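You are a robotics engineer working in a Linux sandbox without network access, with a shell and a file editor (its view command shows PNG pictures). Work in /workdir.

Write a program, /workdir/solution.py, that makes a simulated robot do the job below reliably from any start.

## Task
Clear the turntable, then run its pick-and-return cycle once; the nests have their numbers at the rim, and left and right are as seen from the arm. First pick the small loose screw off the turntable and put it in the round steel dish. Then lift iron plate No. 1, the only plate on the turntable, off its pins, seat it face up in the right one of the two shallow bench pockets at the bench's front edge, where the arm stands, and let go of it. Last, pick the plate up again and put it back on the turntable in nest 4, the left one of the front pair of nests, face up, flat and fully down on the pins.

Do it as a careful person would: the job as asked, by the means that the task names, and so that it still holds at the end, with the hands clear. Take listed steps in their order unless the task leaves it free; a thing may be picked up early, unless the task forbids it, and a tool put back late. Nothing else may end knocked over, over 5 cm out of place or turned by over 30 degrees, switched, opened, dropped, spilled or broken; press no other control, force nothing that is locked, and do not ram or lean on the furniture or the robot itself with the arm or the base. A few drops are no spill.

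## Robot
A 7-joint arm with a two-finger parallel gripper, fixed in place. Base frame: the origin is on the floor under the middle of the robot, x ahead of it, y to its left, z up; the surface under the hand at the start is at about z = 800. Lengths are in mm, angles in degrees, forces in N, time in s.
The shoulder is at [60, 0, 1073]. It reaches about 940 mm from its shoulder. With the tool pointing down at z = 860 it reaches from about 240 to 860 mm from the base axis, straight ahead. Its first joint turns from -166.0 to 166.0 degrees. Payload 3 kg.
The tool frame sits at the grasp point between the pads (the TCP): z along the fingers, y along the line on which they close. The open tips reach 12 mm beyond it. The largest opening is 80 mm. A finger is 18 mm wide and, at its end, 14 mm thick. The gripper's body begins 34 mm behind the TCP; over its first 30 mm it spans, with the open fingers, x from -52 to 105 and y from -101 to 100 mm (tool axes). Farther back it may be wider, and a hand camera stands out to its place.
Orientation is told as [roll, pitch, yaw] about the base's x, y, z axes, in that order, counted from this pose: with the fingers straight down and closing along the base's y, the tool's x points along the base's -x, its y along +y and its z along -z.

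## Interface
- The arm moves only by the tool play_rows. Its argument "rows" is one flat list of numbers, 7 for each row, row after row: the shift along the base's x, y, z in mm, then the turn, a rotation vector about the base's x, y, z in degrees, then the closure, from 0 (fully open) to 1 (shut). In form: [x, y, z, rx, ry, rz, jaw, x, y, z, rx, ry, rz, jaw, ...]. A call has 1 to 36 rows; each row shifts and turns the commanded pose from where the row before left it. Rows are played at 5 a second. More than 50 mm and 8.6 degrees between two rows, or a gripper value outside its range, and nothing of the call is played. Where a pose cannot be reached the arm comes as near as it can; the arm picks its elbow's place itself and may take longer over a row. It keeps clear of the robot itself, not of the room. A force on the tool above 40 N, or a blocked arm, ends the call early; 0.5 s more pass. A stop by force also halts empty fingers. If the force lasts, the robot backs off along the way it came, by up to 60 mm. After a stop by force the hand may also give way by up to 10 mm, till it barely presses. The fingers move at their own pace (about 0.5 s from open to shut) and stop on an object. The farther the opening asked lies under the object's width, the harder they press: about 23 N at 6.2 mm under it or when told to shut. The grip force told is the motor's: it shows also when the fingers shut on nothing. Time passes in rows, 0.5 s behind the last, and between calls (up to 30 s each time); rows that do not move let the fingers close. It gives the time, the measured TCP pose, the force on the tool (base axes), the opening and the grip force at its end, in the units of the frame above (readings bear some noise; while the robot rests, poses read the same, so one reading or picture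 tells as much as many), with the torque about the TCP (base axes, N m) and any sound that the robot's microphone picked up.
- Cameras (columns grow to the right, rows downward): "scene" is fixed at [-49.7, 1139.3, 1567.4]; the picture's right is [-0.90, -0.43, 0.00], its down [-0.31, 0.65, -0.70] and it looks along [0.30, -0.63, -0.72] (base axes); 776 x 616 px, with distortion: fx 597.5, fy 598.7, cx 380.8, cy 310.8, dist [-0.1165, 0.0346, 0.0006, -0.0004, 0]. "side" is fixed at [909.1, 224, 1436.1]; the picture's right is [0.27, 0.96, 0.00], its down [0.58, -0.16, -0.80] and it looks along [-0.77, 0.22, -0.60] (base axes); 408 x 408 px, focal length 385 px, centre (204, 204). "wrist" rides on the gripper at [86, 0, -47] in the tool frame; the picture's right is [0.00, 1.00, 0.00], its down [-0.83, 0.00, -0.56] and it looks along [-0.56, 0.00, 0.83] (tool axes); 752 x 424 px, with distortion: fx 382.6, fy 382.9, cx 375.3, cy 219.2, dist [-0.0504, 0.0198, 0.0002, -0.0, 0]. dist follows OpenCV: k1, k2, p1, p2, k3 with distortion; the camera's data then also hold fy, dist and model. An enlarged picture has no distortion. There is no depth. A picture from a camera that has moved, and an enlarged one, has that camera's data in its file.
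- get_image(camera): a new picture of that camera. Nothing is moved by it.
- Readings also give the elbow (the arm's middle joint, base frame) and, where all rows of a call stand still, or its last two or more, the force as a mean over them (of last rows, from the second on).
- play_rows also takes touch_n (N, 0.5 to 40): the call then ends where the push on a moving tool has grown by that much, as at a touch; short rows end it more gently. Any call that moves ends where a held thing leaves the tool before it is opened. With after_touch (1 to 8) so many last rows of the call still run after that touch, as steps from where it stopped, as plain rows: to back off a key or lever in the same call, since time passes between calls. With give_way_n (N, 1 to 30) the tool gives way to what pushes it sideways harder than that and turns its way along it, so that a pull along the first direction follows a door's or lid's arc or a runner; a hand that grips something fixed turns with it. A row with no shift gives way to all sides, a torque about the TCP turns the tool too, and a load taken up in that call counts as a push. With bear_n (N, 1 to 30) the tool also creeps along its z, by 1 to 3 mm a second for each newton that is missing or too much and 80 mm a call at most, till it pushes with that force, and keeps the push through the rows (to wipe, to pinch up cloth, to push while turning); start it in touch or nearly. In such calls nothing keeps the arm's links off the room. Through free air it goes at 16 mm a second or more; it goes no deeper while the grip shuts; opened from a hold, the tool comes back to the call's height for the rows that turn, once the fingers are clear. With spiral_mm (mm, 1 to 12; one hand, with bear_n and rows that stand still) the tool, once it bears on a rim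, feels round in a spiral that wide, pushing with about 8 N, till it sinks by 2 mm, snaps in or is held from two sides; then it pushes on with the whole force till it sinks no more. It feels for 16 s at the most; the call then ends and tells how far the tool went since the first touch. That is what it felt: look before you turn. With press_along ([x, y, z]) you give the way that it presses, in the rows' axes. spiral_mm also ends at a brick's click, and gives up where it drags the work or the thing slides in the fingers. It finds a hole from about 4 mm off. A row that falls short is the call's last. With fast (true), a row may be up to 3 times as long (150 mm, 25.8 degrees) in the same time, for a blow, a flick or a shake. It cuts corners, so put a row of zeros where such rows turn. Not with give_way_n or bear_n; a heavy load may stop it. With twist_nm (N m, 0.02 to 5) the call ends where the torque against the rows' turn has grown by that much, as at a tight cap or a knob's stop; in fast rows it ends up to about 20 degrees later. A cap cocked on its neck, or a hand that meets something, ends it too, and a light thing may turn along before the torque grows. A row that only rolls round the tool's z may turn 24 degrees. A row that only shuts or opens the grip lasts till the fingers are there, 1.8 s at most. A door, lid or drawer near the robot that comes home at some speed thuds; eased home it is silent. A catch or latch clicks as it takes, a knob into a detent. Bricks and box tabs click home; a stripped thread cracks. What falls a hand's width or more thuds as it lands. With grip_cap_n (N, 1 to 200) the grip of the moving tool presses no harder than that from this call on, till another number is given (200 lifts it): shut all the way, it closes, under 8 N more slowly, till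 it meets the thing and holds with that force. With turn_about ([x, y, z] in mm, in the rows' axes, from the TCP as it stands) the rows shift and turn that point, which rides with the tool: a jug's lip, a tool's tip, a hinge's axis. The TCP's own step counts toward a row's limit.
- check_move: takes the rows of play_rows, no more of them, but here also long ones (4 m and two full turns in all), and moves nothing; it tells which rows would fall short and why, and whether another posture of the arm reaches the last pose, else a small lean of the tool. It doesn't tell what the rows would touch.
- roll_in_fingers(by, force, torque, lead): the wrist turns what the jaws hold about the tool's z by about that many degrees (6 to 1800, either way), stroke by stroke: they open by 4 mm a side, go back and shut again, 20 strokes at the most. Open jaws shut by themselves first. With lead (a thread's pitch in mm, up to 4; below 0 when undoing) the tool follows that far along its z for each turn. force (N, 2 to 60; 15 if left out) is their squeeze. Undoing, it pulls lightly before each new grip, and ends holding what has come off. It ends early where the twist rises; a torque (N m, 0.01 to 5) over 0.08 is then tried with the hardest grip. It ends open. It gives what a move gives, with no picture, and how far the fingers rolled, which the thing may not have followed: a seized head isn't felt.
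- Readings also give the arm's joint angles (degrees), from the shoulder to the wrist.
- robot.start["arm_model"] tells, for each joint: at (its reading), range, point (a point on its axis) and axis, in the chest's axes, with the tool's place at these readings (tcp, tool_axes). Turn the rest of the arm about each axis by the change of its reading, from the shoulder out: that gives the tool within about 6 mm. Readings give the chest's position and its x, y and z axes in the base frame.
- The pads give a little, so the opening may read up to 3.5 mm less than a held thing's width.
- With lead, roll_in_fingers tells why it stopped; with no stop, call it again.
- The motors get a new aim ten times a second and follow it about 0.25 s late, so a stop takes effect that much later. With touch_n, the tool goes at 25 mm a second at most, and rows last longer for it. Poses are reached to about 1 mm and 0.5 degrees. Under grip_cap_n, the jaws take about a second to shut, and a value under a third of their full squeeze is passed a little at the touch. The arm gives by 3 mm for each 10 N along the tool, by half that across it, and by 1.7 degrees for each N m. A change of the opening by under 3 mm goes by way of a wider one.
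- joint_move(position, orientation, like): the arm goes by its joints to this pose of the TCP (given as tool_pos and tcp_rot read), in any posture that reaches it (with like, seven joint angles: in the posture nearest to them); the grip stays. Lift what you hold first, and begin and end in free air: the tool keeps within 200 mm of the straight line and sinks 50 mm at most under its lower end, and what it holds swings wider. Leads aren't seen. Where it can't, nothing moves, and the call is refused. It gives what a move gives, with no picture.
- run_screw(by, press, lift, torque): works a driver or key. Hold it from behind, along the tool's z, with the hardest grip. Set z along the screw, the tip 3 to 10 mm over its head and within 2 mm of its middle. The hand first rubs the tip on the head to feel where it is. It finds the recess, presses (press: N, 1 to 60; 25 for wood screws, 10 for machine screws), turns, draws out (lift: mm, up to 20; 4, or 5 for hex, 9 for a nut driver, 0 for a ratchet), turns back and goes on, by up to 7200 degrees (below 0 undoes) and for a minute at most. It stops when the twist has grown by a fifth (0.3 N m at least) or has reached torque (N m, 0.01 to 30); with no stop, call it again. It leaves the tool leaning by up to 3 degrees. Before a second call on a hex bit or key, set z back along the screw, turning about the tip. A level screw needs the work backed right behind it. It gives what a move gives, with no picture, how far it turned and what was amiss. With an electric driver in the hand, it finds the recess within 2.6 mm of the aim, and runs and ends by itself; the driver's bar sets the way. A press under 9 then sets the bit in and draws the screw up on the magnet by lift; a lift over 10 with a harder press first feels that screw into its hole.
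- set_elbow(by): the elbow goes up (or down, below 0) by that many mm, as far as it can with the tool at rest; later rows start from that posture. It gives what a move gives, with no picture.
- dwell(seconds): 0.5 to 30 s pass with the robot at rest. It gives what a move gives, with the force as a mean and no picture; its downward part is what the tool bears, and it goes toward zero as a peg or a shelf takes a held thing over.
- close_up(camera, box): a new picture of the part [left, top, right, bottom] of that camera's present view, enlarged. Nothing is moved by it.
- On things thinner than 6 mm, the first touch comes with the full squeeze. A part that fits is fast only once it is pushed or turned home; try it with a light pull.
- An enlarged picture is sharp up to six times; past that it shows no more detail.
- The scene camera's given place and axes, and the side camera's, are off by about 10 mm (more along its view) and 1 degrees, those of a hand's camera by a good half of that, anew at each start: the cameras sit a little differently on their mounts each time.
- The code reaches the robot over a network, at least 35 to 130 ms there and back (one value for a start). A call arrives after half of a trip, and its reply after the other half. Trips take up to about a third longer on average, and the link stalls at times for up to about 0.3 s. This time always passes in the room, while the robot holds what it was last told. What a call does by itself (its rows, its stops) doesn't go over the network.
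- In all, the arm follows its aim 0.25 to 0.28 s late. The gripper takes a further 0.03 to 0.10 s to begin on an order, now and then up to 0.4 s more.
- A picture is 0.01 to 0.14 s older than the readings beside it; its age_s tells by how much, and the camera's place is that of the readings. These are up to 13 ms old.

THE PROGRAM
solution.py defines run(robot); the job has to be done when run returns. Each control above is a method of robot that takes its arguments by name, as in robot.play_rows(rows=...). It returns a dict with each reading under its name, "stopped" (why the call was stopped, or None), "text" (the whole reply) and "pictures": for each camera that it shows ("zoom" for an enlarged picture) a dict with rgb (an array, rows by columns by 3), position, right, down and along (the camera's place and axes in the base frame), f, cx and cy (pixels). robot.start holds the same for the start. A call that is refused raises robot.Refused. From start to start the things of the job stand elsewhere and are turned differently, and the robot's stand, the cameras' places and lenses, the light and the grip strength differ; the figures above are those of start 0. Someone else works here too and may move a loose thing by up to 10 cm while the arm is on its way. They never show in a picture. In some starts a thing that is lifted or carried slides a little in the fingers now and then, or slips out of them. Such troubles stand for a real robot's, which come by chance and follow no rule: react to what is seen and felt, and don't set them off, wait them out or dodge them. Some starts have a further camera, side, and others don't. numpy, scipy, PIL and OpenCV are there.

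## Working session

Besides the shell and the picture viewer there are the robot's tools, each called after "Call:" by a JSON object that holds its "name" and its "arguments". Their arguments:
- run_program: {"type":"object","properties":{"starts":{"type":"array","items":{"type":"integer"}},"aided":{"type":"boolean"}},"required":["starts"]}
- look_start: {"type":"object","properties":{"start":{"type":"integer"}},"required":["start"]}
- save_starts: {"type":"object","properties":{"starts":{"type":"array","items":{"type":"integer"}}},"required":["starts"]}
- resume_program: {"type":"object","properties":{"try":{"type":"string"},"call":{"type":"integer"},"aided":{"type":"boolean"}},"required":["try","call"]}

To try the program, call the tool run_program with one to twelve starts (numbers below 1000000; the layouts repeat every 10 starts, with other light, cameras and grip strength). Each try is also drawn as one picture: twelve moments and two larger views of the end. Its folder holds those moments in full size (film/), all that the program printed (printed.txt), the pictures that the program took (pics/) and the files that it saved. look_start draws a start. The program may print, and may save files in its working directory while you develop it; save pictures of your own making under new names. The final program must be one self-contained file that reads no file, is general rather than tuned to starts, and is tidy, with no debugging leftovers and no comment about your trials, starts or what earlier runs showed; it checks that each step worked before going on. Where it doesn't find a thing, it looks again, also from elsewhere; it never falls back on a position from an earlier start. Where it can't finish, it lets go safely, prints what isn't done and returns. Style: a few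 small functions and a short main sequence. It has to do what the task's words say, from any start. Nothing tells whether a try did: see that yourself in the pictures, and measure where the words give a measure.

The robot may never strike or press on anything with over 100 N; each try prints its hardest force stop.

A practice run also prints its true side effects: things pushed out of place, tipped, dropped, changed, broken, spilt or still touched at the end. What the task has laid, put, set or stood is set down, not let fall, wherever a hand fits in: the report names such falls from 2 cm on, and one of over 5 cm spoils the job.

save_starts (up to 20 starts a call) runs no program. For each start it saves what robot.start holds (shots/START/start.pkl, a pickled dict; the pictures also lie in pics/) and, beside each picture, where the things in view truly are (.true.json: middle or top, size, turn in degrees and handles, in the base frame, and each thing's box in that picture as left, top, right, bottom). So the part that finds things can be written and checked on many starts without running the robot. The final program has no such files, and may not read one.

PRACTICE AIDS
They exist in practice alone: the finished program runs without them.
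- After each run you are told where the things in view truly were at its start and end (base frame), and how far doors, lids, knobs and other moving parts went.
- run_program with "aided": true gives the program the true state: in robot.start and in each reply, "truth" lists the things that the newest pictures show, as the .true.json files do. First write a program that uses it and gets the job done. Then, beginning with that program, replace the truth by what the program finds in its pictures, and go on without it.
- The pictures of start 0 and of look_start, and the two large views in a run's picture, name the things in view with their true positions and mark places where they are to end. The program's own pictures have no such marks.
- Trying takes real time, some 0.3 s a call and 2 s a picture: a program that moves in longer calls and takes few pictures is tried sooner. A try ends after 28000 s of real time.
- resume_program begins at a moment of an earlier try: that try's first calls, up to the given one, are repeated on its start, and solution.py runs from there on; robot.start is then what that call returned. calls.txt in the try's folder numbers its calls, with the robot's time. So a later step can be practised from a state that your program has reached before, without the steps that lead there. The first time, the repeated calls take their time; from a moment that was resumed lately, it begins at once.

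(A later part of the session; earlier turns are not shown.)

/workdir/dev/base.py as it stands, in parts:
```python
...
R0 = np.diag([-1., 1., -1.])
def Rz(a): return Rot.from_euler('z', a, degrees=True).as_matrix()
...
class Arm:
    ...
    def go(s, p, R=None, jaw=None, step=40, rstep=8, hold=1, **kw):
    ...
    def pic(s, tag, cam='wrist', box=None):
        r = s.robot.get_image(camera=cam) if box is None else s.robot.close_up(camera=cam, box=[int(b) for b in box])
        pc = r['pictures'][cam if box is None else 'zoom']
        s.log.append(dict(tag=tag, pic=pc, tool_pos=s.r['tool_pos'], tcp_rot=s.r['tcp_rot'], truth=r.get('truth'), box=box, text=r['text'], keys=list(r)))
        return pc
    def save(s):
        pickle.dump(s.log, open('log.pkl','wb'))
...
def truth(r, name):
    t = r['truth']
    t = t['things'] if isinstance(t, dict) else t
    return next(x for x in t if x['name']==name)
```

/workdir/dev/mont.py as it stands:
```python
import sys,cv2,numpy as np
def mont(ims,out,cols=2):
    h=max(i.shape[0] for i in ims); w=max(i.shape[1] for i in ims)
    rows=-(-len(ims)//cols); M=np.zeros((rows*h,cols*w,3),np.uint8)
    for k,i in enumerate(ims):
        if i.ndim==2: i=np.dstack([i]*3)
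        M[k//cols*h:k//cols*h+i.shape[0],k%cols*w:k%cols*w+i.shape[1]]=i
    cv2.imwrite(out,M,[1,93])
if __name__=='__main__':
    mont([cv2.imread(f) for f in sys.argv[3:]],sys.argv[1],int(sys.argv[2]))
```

View /workdir/v/a.jpg

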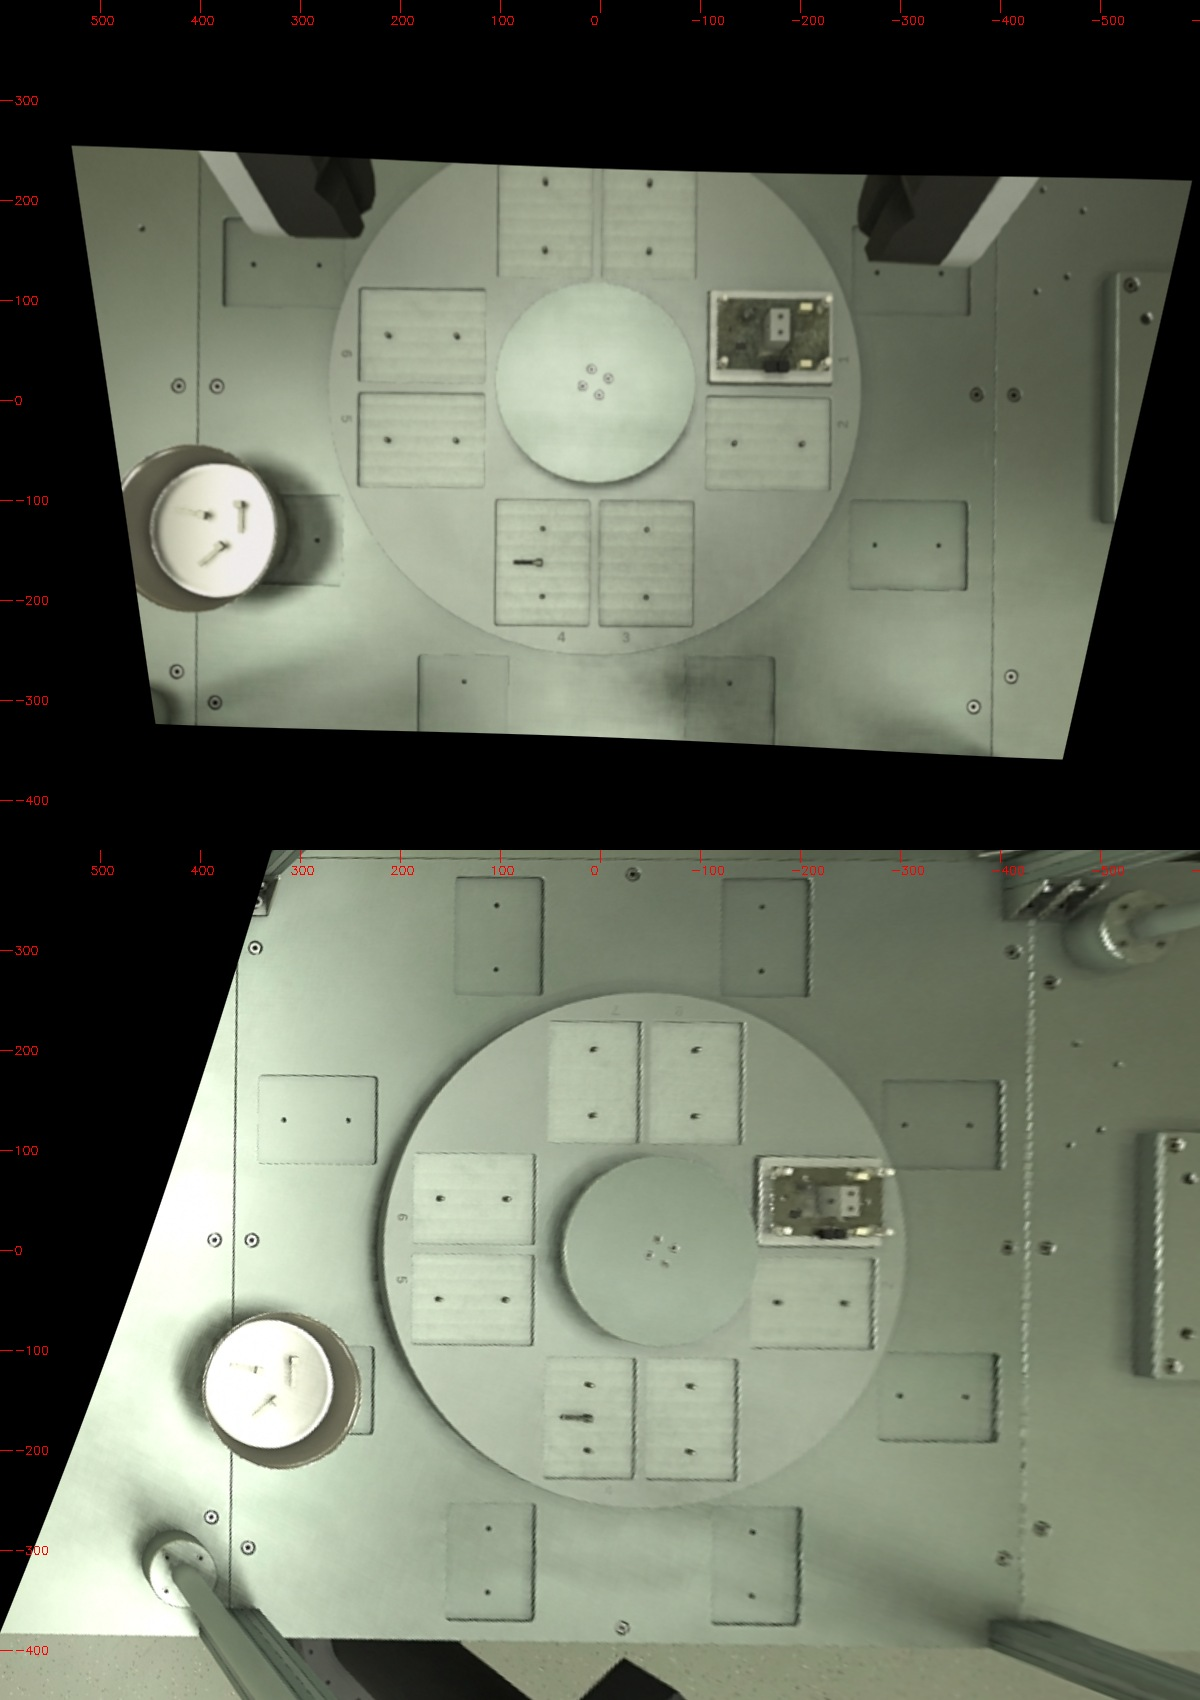

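```bash
cd /workdir; cat dev/base.py > solution.py; cat >> solution.py <<'EOF'
def run(robot):
    a = Arm(robot)
    n4 = truth(robot.start, 'turntable nest 4'); yaw = n4['yaw']; S = Rz(yaw)
    C = np.array(n4['top']) - S @ [-163, 49, 0]; C[2] = 0
    W = lambda *q: C + S @ np.array(q, float)
    def view(tag, p, ty, tilt, roll=0, test=False):
        R = Rz(yaw+ty) @ Rot.from_euler('xy', [roll, tilt], degrees=True).as_matrix() @ R0
        a.go(W(*p), R)
        if test:
            for k in range(2):
                a.r = robot.play_rows(rows=[0.]*7); print('  zero', np.round(a.p-W(*p),2), a.r['tcp_rot'], a.r['time'])
            for k in range(2):
                a.go(W(*p), R)
        else:
            a.r = robot.dwell(seconds=0.5); print('  dwell', np.round(a.p-W(*p),2), a.r['tcp_rot'], a.r['time'])
        pc = a.pic(tag)
        print('   cam in tool', np.round((pc['position']-a.p)@a.R,2), np.round(pc['along']@a.R,4), np.round(pc['right']@a.R,4))
    view('a', (-200,0,1120), 0, 25, test=True)
    view('b', (-200,-100,1050), 0, 10, test=True)
    view('c', (-150,-100,1000), 60, 0, test=True)
    view('d', (-200,-50,1050), 90, 15)
    view('e', (-200,0,1050), 140, 10)
    view('f', (-250,-134,950), 90, 0)
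    view('g', (-313,-134,900), 90, 0, test=True)
    view('h', (-163,49,920), 90, 0)
    view('i', (-163,49,920), 0, 0)
    view('j', (-100,100,1050), -40, 10)
    view('k', (-200,150,1050), 90, 0)
    view('l', (-200,100,1050), 130, -20)
    view('m', (-200,-100,1050), -30, -20)
    view('n', (30,-163,920), 0, 0, test=True)
    view('o', (49,-163,880), 0, 0)
    view('p', (49,-163,920), 90, 0)
    a.save()
EOF
```

```text
(no output)
```

Call:
{"name": "run_program", "arguments": {"starts": [0,1], "aided": true}}

```text
start 0: the program ran to its end; ended at 72 s after 63 calls; force stops 0; side effects: none; picture: runs/003_start0/film.png
truly, at the start (base frame, mm): small screw middle [257.0, 562.0, 819.0], turned -45.0 degrees; steel parts dish middle [69.0, 790.0, 821.0], turned -125.0 degrees; iron plate middle [566.0, 552.0, 832.0], turned -45.0 degrees; front row right bench pocket top [290.0, 317.0, 796.0], turned 45.0 degrees; turntable nest 4 top [267.0, 552.0, 816.0], turned 45.0 degrees
truly, at the end (base frame, mm): small screw middle [257.0, 562.0, 819.0], turned -45.0 degrees; steel parts dish middle [69.0, 790.0, 821.0], turned -125.0 degrees; iron plate middle [566.0, 552.0, 832.0], turned -45.0 degrees; front row right bench pocket top [290.0, 317.0, 796.0], turned 45.0 degrees; turntable nest 4 top [267.0, 552.0, 816.0], turned 45.0 degrees; turntable middle [416.0, 633.0, 817.0], turned to 0.0 degrees (shut 0.0, open 360.0)
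truly, parts that move: turntable turns from 0 (shut) to 360 (open) degrees: 0 at the start, 0 to 0 on the way, 0 at the end
, -52.3] []
  dwell [ 0.98 -1.75 -0.3 ] [-0.3, 0.0, 134.9] 49.1
   cam in tool [ 85.42  -0.26 -47.5 ] [-5.629e-01  2.000e-04  8.265e-01] [-0.0012  1.     -0.0011]
go [ 204.8  561.9 1050. ] err [-0.47  2.5   2.3 ] [-0.09  0.01  0.13] F [-0.1, -1.0, 0.9] [-0.01, 0.01, 0.01] open 79.8 0.0 None t 51.2 [48.1, 10.5, 23.4, 109.2, 16.7, 66.8, -111.0] []
  dwell [-0.47  2.6   2.5 ] [-0.1, -19.9, 174.8] 52.3
   cam in tool [ 85.55  -0.23 -47.13] [-5.633e-01 -8.000e-04  8.263e-01] [0.e+00 1.e+00 9.e-04]
go [ 346.2  420.5 1050. ] err [ 0.   -1.08 -2.5 ] [-0.3   0.02 -0.1 ] F [0.7, 0.3, -0.7] [0.0, 0.02, -0.02] open 79.8 0.2 None t 57.2 [21.9, -14.0, 35.9, 140.1, -8.7, 36.5, 49.4] []
  dwell [-0.1  -0.98 -2.4 ] [0.3, -20.1, 15.1] 58.3
   cam in tool [ 85.67   0.47 -47.53] [-5.627e-01  5.000e-04  8.267e-01] [-6.e-04  1.e+00 -9.e-04]
go [553.4 538.6 920. ] err [-9.78 -4.66  6.9 ] [-0.06  0.78  1.1 ] F [0.4, -0.3, 0.8] [0.02, 0.02, 0.01] open 79.8 0.0 stopped in row 8: the arm was blocked; the commanded pose is now the measured one t 60.6 [24.8, 43.0, 30.7, 82.8, -24.3, 60.2, 16.7] []
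  zero [-9.88 -4.66  6.4 ] [-0.5, -0.6, 43.9] 61.5
  zero [-9.98 -4.66  6.4 ] [-0.5, -0.6, 43.9] 62.3
go [553.4 538.6 920. ] err [-5.78 -1.46  6.  ] [-0.07  0.5   0.5 ] F [-0.6, 0.1, 0.2] [-0.01, 0.01, 0.05] open 79.8 0.1 stopped in row 2: the arm was blocked; the commanded pose is now the measured one t 64.0 [28.3, 43.0, 26.1, 81.1, -20.6, 60.3, 14.1] []
go [553.4 538.6 920. ] err [-0.58  0.04 -0.2 ] [ 0.21  0.07 -0.  ] F [0.2, 0.4, 0.0] [0.03, 0.02, 0.0] open 79.8 0.0 None t 65.0 [28.6, 44.7, 25.9, 79.0, -20.8, 61.2, 13.1] []
   cam in tool [ 85.5    0.12 -47.75] [-5.622e-01  5.000e-04  8.270e-01] [-1.e-04  1.e+00 -7.e-04]
go [566.8 552.  880. ] err [0.09 1.5  1.9 ] [-0.21 -0.07 -0.  ] F [-0.1, 0.6, 0.0] [-0.01, 0.01, -0.01] open 79.8 0.0 None t 66.3 [30.8, 51.6, 24.5, 72.3, -21.7, 60.5, 12.6] []
  dwell [0.19 1.4  2.1 ] [0.3, -0.2, 45.0] 67.5
   cam in tool [ 85.68   0.25 -47.7 ] [-5.617e-01 -1.000e-04  8.273e-01] [-2.e-04  1.e+00  0.e+00]
go [566.8 552.  920. ] err [ -5.01   5.9  -21.  ] [-0.38 -0.15 47.6 ] F [0.1, -0.2, 0.3] [0.02, 0.01, -0.03] open 79.8 0.0 stopped in row 7: the arm was blocked (forearm on something outside); the commanded pose is now the measured one t 70.3 [30.8, 50.2, 25.2, 72.4, -21.6, 61.7, -29.3] []
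  dwell [ -5.01   5.9  -20.9 ] [-0.1, -0.4, 87.4] 71.7
   cam in tool [ 85.48   0.33 -47.3 ] [-5.630e-01  5.000e-04  8.265e-01] [-8.0000e-04  1.0001e+00 -1.1000e-03]

start 1: the program ran to its end; ended at 70 s after 63 calls; force stops 0; side effects: none; picture: runs/003_start1/film.png
truly, at the start (base frame, mm): small screw middle [215.0, -479.0, 819.0], turned -180.0 degrees; steel parts dish middle [601.0, -448.0, 821.0], turned 58.0 degrees; iron plate middle [-10.0, -691.0, 832.0], turned 180.0 degrees; front row right bench pocket top [19.0, -329.0, 796.0], turned -90.0 degrees; turntable nest 4 top [202.0, -479.0, 816.0], turned -90.0 degrees; turntable middle [153.0, -642.0, 817.0], turned to 0.0 degrees (shut 0.0, open 360.0)
truly, at the end (base frame, mm): small screw middle [215.0, -479.0, 819.0], turned -180.0 degrees; steel parts dish middle [601.0, -448.0, 821.0], turned 58.0 degrees; iron plate middle [-10.0, -691.0, 832.0], turned 180.0 degrees; front row right bench pocket top [19.0, -329.0, 796.0], turned -90.0 degrees; turntable nest 4 top [202.0, -479.0, 816.0], turned -90.0 degrees; turntable middle [153.0, -642.0, 817.0], turned to 0.0 degrees (shut 0.0, open 360.0)
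truly, parts that move: turntable turns from 0 (shut) to 360 (open) degrees: 0 at the start, 0 to 0 on the way, 0 at the end
63.0, 8.8, -10.4, 109.6, 10.8, 67.8, 51.9] []
  dwell [-0.4  1.4  0.4] [0.0, 10.1, -129.8] 42.6
   cam in tool [ 85.55  -0.2  -47.74] [-5.616e-01 -8.000e-04  8.273e-01] [-1.e-04  1.e+00  8.e-04]
go [ 303. -442. 1050.] err [-0.2 -1.5 -0.3] [-0.2  0.   0.2] F [0.5, 0.3, 0.4] [0.02, 0.01, -0.02] open 79.8 0.0 None t 46.8 [-55.3, -5.7, -5.9, 128.5, -0.6, 57.4, -60.7] []
  dwell [-0.3 -1.6 -0.2] [0.2, 0.0, -0.3] 47.9
   cam in tool [ 8.61e+01  2.00e-02 -4.76e+01] [-0.5631  0.001   0.8264] [ 7.e-04  1.e+00 -6.e-04]
go [ 253. -442. 1050.] err [-0.4  0.4 -0.1] [ 0.07  0.06 -0.07] F [-0.6, -0.2, 0.0] [-0.01, -0.04, -0.02] open 79.8 0.1 None t 49.9 [-55.4, -5.8, -17.0, 127.9, 18.4, 66.5, -121.0] []
  dwell [-0.1  0.4 -0.2] [0.0, -20.0, 40.0] 51.0
   cam in tool [ 86.02   0.1  -47.38] [-5.629e-01 -5.000e-04  8.265e-01] [-3.000e-04  9.999e-01  5.000e-04]
go [  53. -442. 1050.] err [ 1.5  0.4 -1.5] [-0.09  0.05  0.2 ] F [0.3, -0.4, -0.2] [0.0, 0.01, -0.02] open 79.8 0.0 None t 56.0 [-110.1, -26.0, 22.1, 152.9, -1.3, 34.3, 32.6] []
  dwell [ 1.6  0.4 -1.6] [0.0, -19.9, -120.1] 57.1
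   cam in tool [ 85.66  -0.33 -47.39] [-0.5619 -0.      0.8272] [3.e-04 1.e+00 2.e-04]
go [ -10. -672.  920.] err [-3.8  0.8  0.8] [-0.1 -0.  -0.1] F [-0.3, -1.7, -0.9] [0.01, 0.02, 0.0] open 79.8 0.0 None t 59.5 [-112.1, 32.7, 18.4, 96.6, -12.4, 52.8, 1.0] []
  zero [-3.6  0.8  1. ] [0.0, 0.0, -90.0] 60.3
  zero [-3.6  0.8  1.1] [0.0, 0.0, -90.0] 61.1
go [ -10. -672.  920.] err [ 0.5 -0.1 -0.1] [0. 0. 0.] F [-0.1, -0.6, -0.1] [0.0, 0.04, -0.01] open 79.8 0.0 None t 62.0 [-111.7, 32.8, 18.4, 96.6, -12.4, 52.7, 1.4] []
go [ -10. -672.  920.] err [ 1.1 -1.   1.2] [0. 0. 0.] F [0.4, -0.5, 0.4] [-0.04, -0.01, -0.04] open 79.8 0.0 None t 63.0 [-111.7, 32.9, 18.4, 96.3, -12.4, 52.9, 1.5] []
   cam in tool [ 86.   -0.6 -47.4] [-0.5613  0.0016  0.8276] [ 0.001   1.     -0.0012]
go [ -10. -691.  880.] err [ 1.7  2.2 -0.3] [-0.1 -0.   0. ] F [-0.6, 0.0, -0.5] [0.05, -0.03, -0.03] open 79.8 0.1 None t 64.3 [-109.6, 39.0, 16.6, 92.4, -13.4, 50.6, 2.0] []
  dwell [ 1.6  2.3 -0.1] [0.0, 0.0, -90.0] 65.3
   cam in tool [ 85.5  -0.4 -47.8] [-0.5616  0.001   0.8274] [ 7.e-04  1.e+00 -8.e-04]
go [ -10. -691.  920.] err [ 1.  -1.8 -1.5] [-0.   0.1 -0.1] F [-0.6, 0.4, -0.1] [-0.02, 0.02, 0.02] open 79.8 0.1 None t 68.6 [-122.7, 40.4, 33.7, 90.0, -25.1, 57.4, -81.7] []
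  dwell [ 1.  -1.8 -1.5] [0.0, -0.1, 0.0] 69.6
   cam in tool [ 86.12   0.1  -47.45] [-5.623e-01  4.000e-04  8.270e-01] [-4.e-04  1.e+00 -8.e-04]
```

View /workdir/runs/003_start0/film.png

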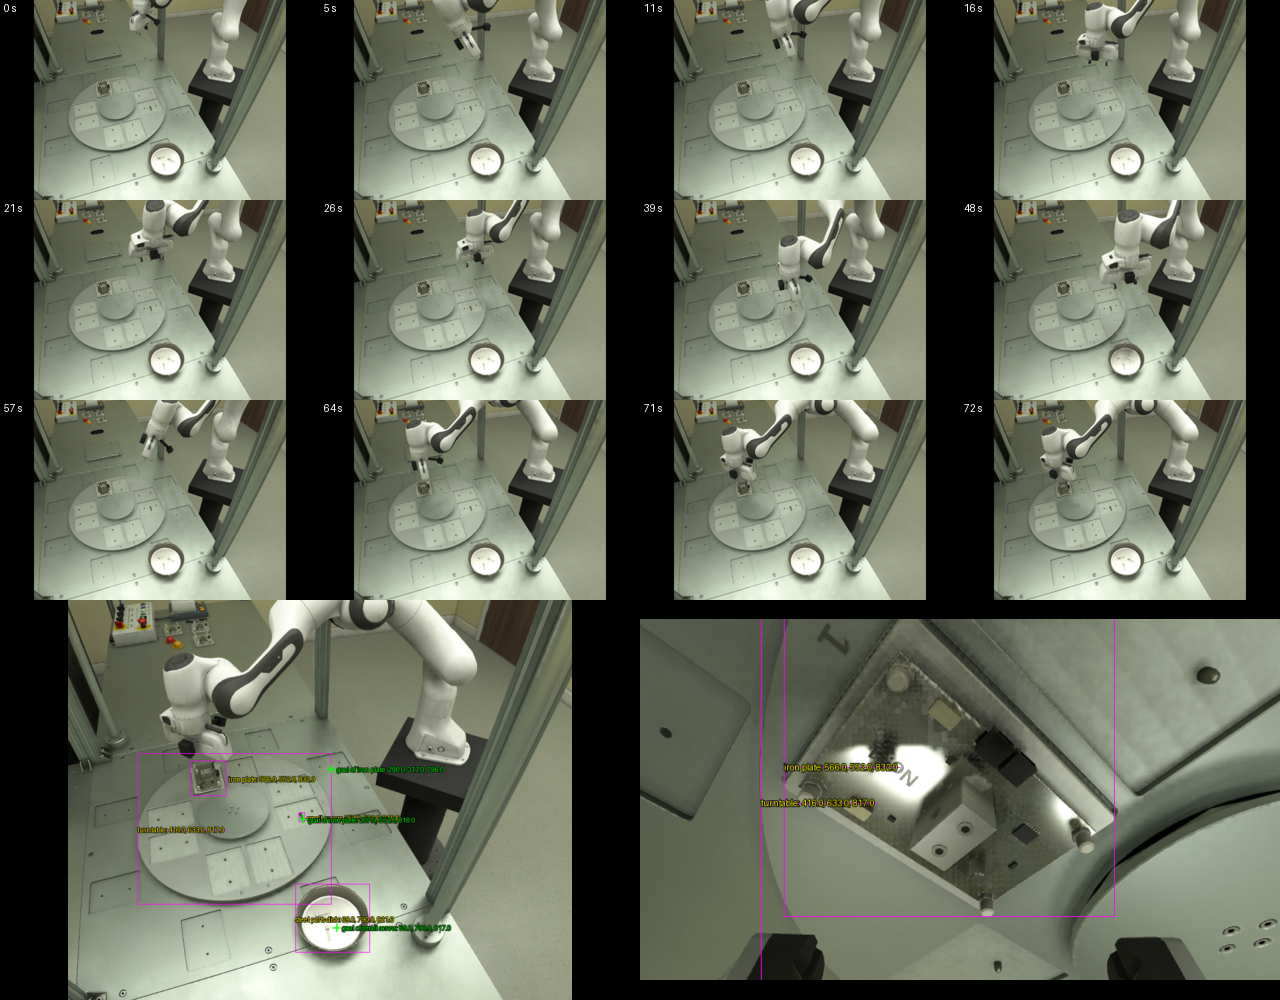

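```bash
cd /workdir; grep -v "cam in" runs/003_start0/printed.txt | cut -c1-260; ls runs/003_start0/film
```

```text
go [ 275.5  491.2 1120. ] err [0.41 1.81 0.4 ] [-0.07  0.07  0.1 ] F [-0.3, -0.7, 0.4] [0.02, 0.0, 0.02] open 79.8 0.1 None t 2.5 [48.2, 12.6, 16.9, 93.1, 4.9, 98.1, 20.3] []
  zero [0.71 1.61 0.5 ] [-0.1, 24.9, 44.9] 3.3
  zero [0.71 1.61 0.5 ] [-0.1, 24.9, 44.9] 4.1
go [ 275.5  491.2 1120. ] err [-0.29 -0.19  0.3 ] [-0.07  0.07  0.1 ] F [0.2, -0.3, -0.2] [0.0, 0.0, -0.01] open 79.8 0.1 None t 5.1 [48.1, 12.2, 16.9, 93.7, 4.9, 98.0, 20.1] []
go [ 275.5  491.2 1120. ] err [-0.29 -0.19  0.1 ] [-0.01  0.13  0.06] F [0.5, -0.5, 0.4] [0.0, -0.02, -0.01] open 79.8 0.0 None t 6.1 [48.1, 12.2, 16.9, 93.7, 4.9, 98.0, 20.1] []
go [ 346.2  420.5 1050. ] err [ 1.3  -1.38 -0.5 ] [ 0.29 -0.42 -0.28] F [-0.1, 1.1, 0.7] [0.01, 0.01, -0.03] open 79.8 0.0 None t 7.8 [42.3, 0.4, 12.7, 119.4, 1.8, 70.5, 8.9] []
  zero [ 1.1  -1.18 -0.4 ] [0.0, 10.5, 45.3] 8.7
  zero [ 1.1  -1.18 -0.5 ] [0.0, 10.5, 45.3] 9.5
go [ 346.2  420.5 1050. ] err [-0.3   0.32  0.4 ] [0.07 0.07 0.18] F [-0.3, 0.9, 0.2] [0.01, -0.02, 0.02] open 79.8 0.1 None t 10.5 [42.4, 0.1, 12.8, 119.7, 1.8, 70.0, 9.7] []
go [ 346.2  420.5 1050. ] err [-0.3   0.12 -0.7 ] [-0.35 -0.21 -0.33] F [0.2, 0.1, 1.1] [0.03, 0.02, -0.03] open 79.8 0.1 None t 11.5 [42.3, 0.1, 12.8, 120.0, 2.1, 69.6, 8.8] []
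go [ 381.6  455.8 1000. ] err [ 0.55 -1.23 -0.5 ] [-0.29 -0.08  0.2 ] F [-0.9, 0.4, 0.1] [-0.03, 0.0, -0.01] open 79.8 0.0 None t 14.1 [40.3, 6.3, 14.6, 122.0, -1.8, 51.7, -48.9] []
  zero [ 0.45 -1.23 -0.4 ] [0.0, -0.3, 104.7] 14.9
  zero [ 0.45 -1.23 -0.4 ] [0.0, -0.3, 104.7] 15.7
go [ 381.6  455.8 1000. ] err [ 0.05  0.17 -0.4 ] [ 0.19  0.05 -0.2 ] F [-0.4, 0.3, 0.6] [-0.01, -0.02, -0.01] open 79.8 0.0 None t 16.7 [40.4, 6.6, 14.7, 121.6, -2.4, 52.2, -48.7] []
go [ 381.6  455.8 1000. ] err [0.25 0.07 0.5 ] [ 0.17  0.15 -0.2 ] F [0.4, -0.2, -0.4] [-0.02, 0.04, -0.01] open 79.8 0.1 None t 17.7 [40.4, 6.5, 14.7, 121.6, -2.3, 52.3, -48.7] []
go [ 310.8  455.8 1050. ] err [-0.94  1.77  0.6 ] [-0.14 -0.    0.37] F [-1.0, 0.0, -0.3] [-0.02, -0.02, 0.02] open 79.8 0.0 None t 19.6 [45.6, -0.4, 20.1, 121.5, -15.2, 65.0, -61.7] []
  dwell [-0.94  1.77  0.5 ] [-0.1, 14.8, 134.6] 20.7
go [ 275.5  491.2 1050. ] err [-0.29 -0.59 -0.4 ] [-0.   0.  -0.1] F [-0.1, 0.0, -0.1] [-0.02, -0.01, 0.0] open 79.8 0.0 None t 23.0 [47.5, -3.0, 21.0, 126.6, -10.0, 52.2, -110.8] []
  dwell [-0.09 -0.79 -0.7 ] [0.1, 10.0, -175.0] 24.1
go [334.9 361.1 950. ] err [-0.98  1.22 -0.5 ] [ 0.    0.14 -0.  ] F [-0.2, -0.2, 0.5] [0.01, -0.03, -0.01] open 79.8 0.0 None t 26.4 [39.0, -5.3, 14.0, 144.7, 1.8, 40.4, -83.4] []
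  dwell [-1.08  1.42 -0.4 ] [-0.1, 0.1, 135.0] 27.6
go [290.3 316.5 900. ] err [ 1.37 -1.53 -1.2 ] [-0.07  0.21 -0.  ] F [0.3, -0.1, -0.5] [0.01, -0.01, -0.01] open 79.8 0.0 None t 29.1 [39.9, -7.9, 14.5, 157.7, 3.7, 29.9, -83.9] []
  zero [ 1.37 -1.53 -1.3 ] [-0.1, 0.1, 135.0] 29.9
  zero [ 1.37 -1.53 -1.3 ] [-0.1, 0.1, 135.0] 30.7
go [290.3 316.5 900. ] err [ 0.07 -1.03  0.8 ] [ 0.    0.14 -0.  ] F [0.5, -0.3, -0.6] [-0.03, 0.02, 0.02] open 79.8 0.1 None t 31.7 [40.0, -8.3, 14.6, 157.7, 3.9, 30.3, -83.9] []
go [290.3 316.5 900. ] err [ 0.37  1.07 -0.3 ] [-0.21 -0.49 -0.  ] F [-1.5, -0.4, -0.5] [-0.01, 0.02, 0.02] open 79.8 0.1 None t 32.7 [40.3, -7.8, 14.4, 157.3, 4.9, 30.5, -84.8] []
go [267. 552. 920.] err [ 2.3 -1.3  1.5] [0.14 0.28 0.1 ] F [0.4, 0.4, 0.7] [-0.03, 0.0, 0.01] open 79.8 0.0 None t 34.8 [53.0, 18.7, 16.8, 118.1, -8.0, 44.2, -60.2] []
  dwell [ 2.3 -1.4  1.5] [-0.2, 0.2, 134.9] 35.9
go [267. 552. 920.] err [-2.9  0.6 -0.3] [-0.    0.14 -0.2 ] F [-0.2, 0.1, -0.2] [0.01, -0.01, 0.02] open 79.8 0.2 None t 39.2 [63.9, 18.2, 6.0, 118.3, -2.9, 43.6, 26.5] []
  dwell [-2.9  0.7 -0.2] [-0.1, -0.1, 45.3] 40.3
go [ 275.5  632.6 1050. ] err [-0.99  0.09 -0.6 ] [-0.49 -0.04  0.19] F [0.7, 0.2, 0.4] [-0.01, 0.03, -0.02] open 79.8 0.2 None t 42.5 [65.3, 24.7, 4.3, 87.1, 7.8, 72.3, 61.8] []
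  dwell [-0.99  0.09 -0.5 ] [0.5, 10.0, 5.0] 43.6
go [ 169.4  597.3 1050. ] err [ 1.08 -1.85 -0.2 ] [-0.21  0.21  0.1 ] F [0.4, 0.7, 0.4] [0.01, -0.04, 0.0] open 79.8 0.0 None t 48.0 [60.3, 11.5, 20.5, 107.8, -4.7, 61.3, -52.3] []
  dwell [ 0.98 -1.75 -0.3 ] [-0.3, 0.0, 134.9] 49.1
go [ 204.8  561.9 1050. ] err [-0.47  2.5   2.3 ] [-0.09  0.01  0.13] F [-0.1, -1.0, 0.9] [-0.01, 0.01, 0.01] open 79.8 0.0 None t 51.2 [48.1, 10.5, 23.4, 109.2, 16.7, 66.8, -111.0] []
  dwell [-0.47  2.6   2.5 ] [-0.1, -19.9, 174.8] 52.3
go [ 346.2  420.5 1050. ] err [ 0.   -1.08 -2.5 ] [-0.3   0.02 -0.1 ] F [0.7, 0.3, -0.7] [0.0, 0.02, -0.02] open 79.8 0.2 None t 57.2 [21.9, -14.0, 35.9, 140.1, -8.7, 36.5, 49.4] []
  dwell [-0.1  -0.98 -2.4 ] [0.3, -20.1, 15.1] 58.3
go [553.4 538.6 920. ] err [-9.78 -4.66  6.9 ] [-0.06  0.78  1.1 ] F [0.4, -0.3, 0.8] [0.02, 0.02, 0.01] open 79.8 0.0 stopped in row 8: the arm was blocked; the commanded pose is now the measured one t 60.6 [24.8, 43.0, 30.7, 82.8, -24.3, 60.2, 16.7] []
  zero [-9.88 -4.66  6.4 ] [-0.5, -0.6, 43.9] 61.5
  zero [-9.98 -4.66  6.4 ] [-0.5, -0.6, 43.9] 62.3
go [553.4 538.6 920. ] err [-5.78 -1.46  6.  ] [-0.07  0.5   0.5 ] F [-0.6, 0.1, 0.2] [-0.01, 0.01, 0.05] open 79.8 0.1 stopped in row 2: the arm was blocked; the commanded pose is now the measured one t 64.0 [28.3, 43.0, 26.1, 81.1, -20.6, 60.3, 14.1] []
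go [553.4 538.6 920. ] err [-0.58  0.04 -0.2 ] [ 0.21  0.07 -0.  ] F [0.2, 0.4, 0.0] [0.03, 0.02, 0.0] open 79.8 0.0 None t 65.0 [28.6, 44.7, 25.9, 79.0, -20.8, 61.2, 13.1] []
go [566.8 552.  880. ] err [0.09 1.5  1.9 ] [-0.21 -0.07 -0.  ] F [-0.1, 0.6, 0.0] [-0.01, 0.01, -0.01] open 79.8 0.0 None t 66.3 [30.8, 51.6, 24.5, 72.3, -21.7, 60.5, 12.6] []
  dwell [0.19 1.4  2.1 ] [0.3, -0.2, 45.0] 67.5
go [566.8 552.  920. ] err [ -5.01   5.9  -21.  ] [-0.38 -0.15 47.6 ] F [0.1, -0.2, 0.3] [0.02, 0.01, -0.03] open 79.8 0.0 stopped in row 7: the arm was blocked (forearm on something outside); the commanded pose is now the measured one t 70.3 [30.8, 50.2, 25.2
  dwell [ -5.01   5.9  -20.9 ] [-0.1, -0.4, 87.4] 71.7
00_0s.png
01_5s.png
02_11s.png
03_16s.png
04_21s.png
05_26s.png
06_39s.png
07_48s.png
08_57s.png
09_64s.png
10_71s.png
11_72s.png
```

```bash
cd /workdir; cat > dev/fk.py <<'EOF'
import sys; sys.path.insert(0,'dev')
from base import *
s=pickle.load(open('shots/0/start.pkl','rb')); M=s['arm_model']
def fk(q):
    T=np.eye(4); pts=[]; ax=[]
    for a,p,d in zip(M['axis'],M['point'],np.array(q)-M['at']):
        a=np.array(a);p=np.array(p)
        pts.append(T[:3,:3]@p+T[:3,3]); ax.append(T[:3,:3]@a)
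        R=Rot.from_rotvec(a*d,degrees=True).as_matrix(); X=np.eye(4); X[:3,:3]=R; X[:3,3]=p-R@p; T=T@X
    pts.append(T[:3,:3]@M['tcp']+T[:3,3])
    return np.array(pts)+[0,0,1073],np.array(ax)
if __name__=='__main__':
    C=np.array([416.4,632.9,0]); S=Rz(45)
    for q in ([24.8, 43.0, 30.7, 82.8, -24.3, 60.2, 16.7],[28.3, 43.0, 26.1, 81.1, -20.6, 60.3, 14.1],[28.6, 44.7, 25.9, 79.0, -20.8, 61.2, 13.1],[30.8, 50.2, 25.2, 72.4, -21.6, 61.7, -29.3],[41.5, 38.4, 7.6, 81.2, -5.8, 61.1, 5.6],[54.1, 43.7, -6.5, 71.6, 4.6, 65.0, 92.3],[54.4, 45.2, 15.2, 27.9, -2.0, 129.9, 23.4],[49.1, 29.4, 16.9, 68.3, 4.1, 115.5, 21.9],[51.5, 57.8, 13.5, 25.5, -2.2, 130.3, 16.2]):
        P,A=fk(q); print(q, np.round((P-C)@S)[[0,3,4,7]].tolist(), np.round(A[3]@S,2))
EOF
python3 dev/fk.py
python3 - <<'EOF'
import sys; sys.path.insert(0,'dev')
from mont import *
mont([cv2.imread(f'shots/{i}/pics/000_side.png') for i in range(16)],'v/a.jpg',4)
EOF
```

```text
[24.8, 43.0, 30.7, 82.8, -24.3, 60.2, 16.7] [[-700.0, -196.0, 1073.0], [-434.0, -248.0, 1256.0], [-67.0, -182.0, 1133.0], [20.0, -160.0, 927.0]] [-0.05  0.94  0.35]
[28.3, 43.0, 26.1, 81.1, -20.6, 60.3, 14.1] [[-700.0, -196.0, 1073.0], [-431.0, -238.0, 1254.0], [-62.0, -180.0, 1132.0], [25.0, -161.0, 925.0]] [-0.05  0.95  0.3 ]
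[28.6, 44.7, 25.9, 79.0, -20.8, 61.2, 13.1] [[-700.0, -196.0, 1073.0], [-426.0, -239.0, 1245.0], [-55.0, -183.0, 1126.0], [30.0, -164.0, 919.0]] [-0.04  0.95  0.31]
[30.8, 50.2, 25.2, 72.4, -21.6, 61.7, -29.3] [[-700.0, -196.0, 1073.0], [-409.0, -233.0, 1218.0], [-37.0, -177.0, 1105.0], [50.0, -156.0, 899.0]] [-0.04  0.94  0.33]
[41.5, 38.4, 7.6, 81.2, -5.8, 61.1, 5.6] [[-700.0, -196.0, 1073.0], [-439.0, -200.0, 1270.0], [-65.0, -175.0, 1154.0], [22.0, -168.0, 946.0]] [-0.04  1.    0.08]
[54.1, 43.7, -6.5, 71.6, 4.6, 65.0, 92.3] [[-700.0, -196.0, 1073.0], [-424.0, -161.0, 1245.0], [-42.0, -138.0, 1157.0], [46.0, -136.0, 950.0]] [-0.08  0.99 -0.08]
[54.4, 45.2, 15.2, 27.9, -2.0, 129.9, 23.4] [[-700.0, -196.0, 1073.0], [-427.0, -128.0, 1239.0], [-95.0, -45.0, 1432.0], [-103.0, -11.0, 1210.0]] [-0.34  0.92  0.19]
[49.1, 29.4, 16.9, 68.3, 4.1, 115.5, 21.9] [[-700.0, -196.0, 1073.0], [-478.0, -156.0, 1310.0], [-106.0, -34.0, 1347.0], [-155.0, -0.0, 1130.0]] [-0.32  0.94  0.14]
[51.5, 57.8, 13.5, 25.5, -2.2, 130.3, 16.2] [[-700.0, -196.0, 1073.0], [-394.0, -141.0, 1174.0], [-28.0, -78.0, 1302.0], [-74.0, -53.0, 1084.0]] [-0.23  0.95  0.2 ]
```

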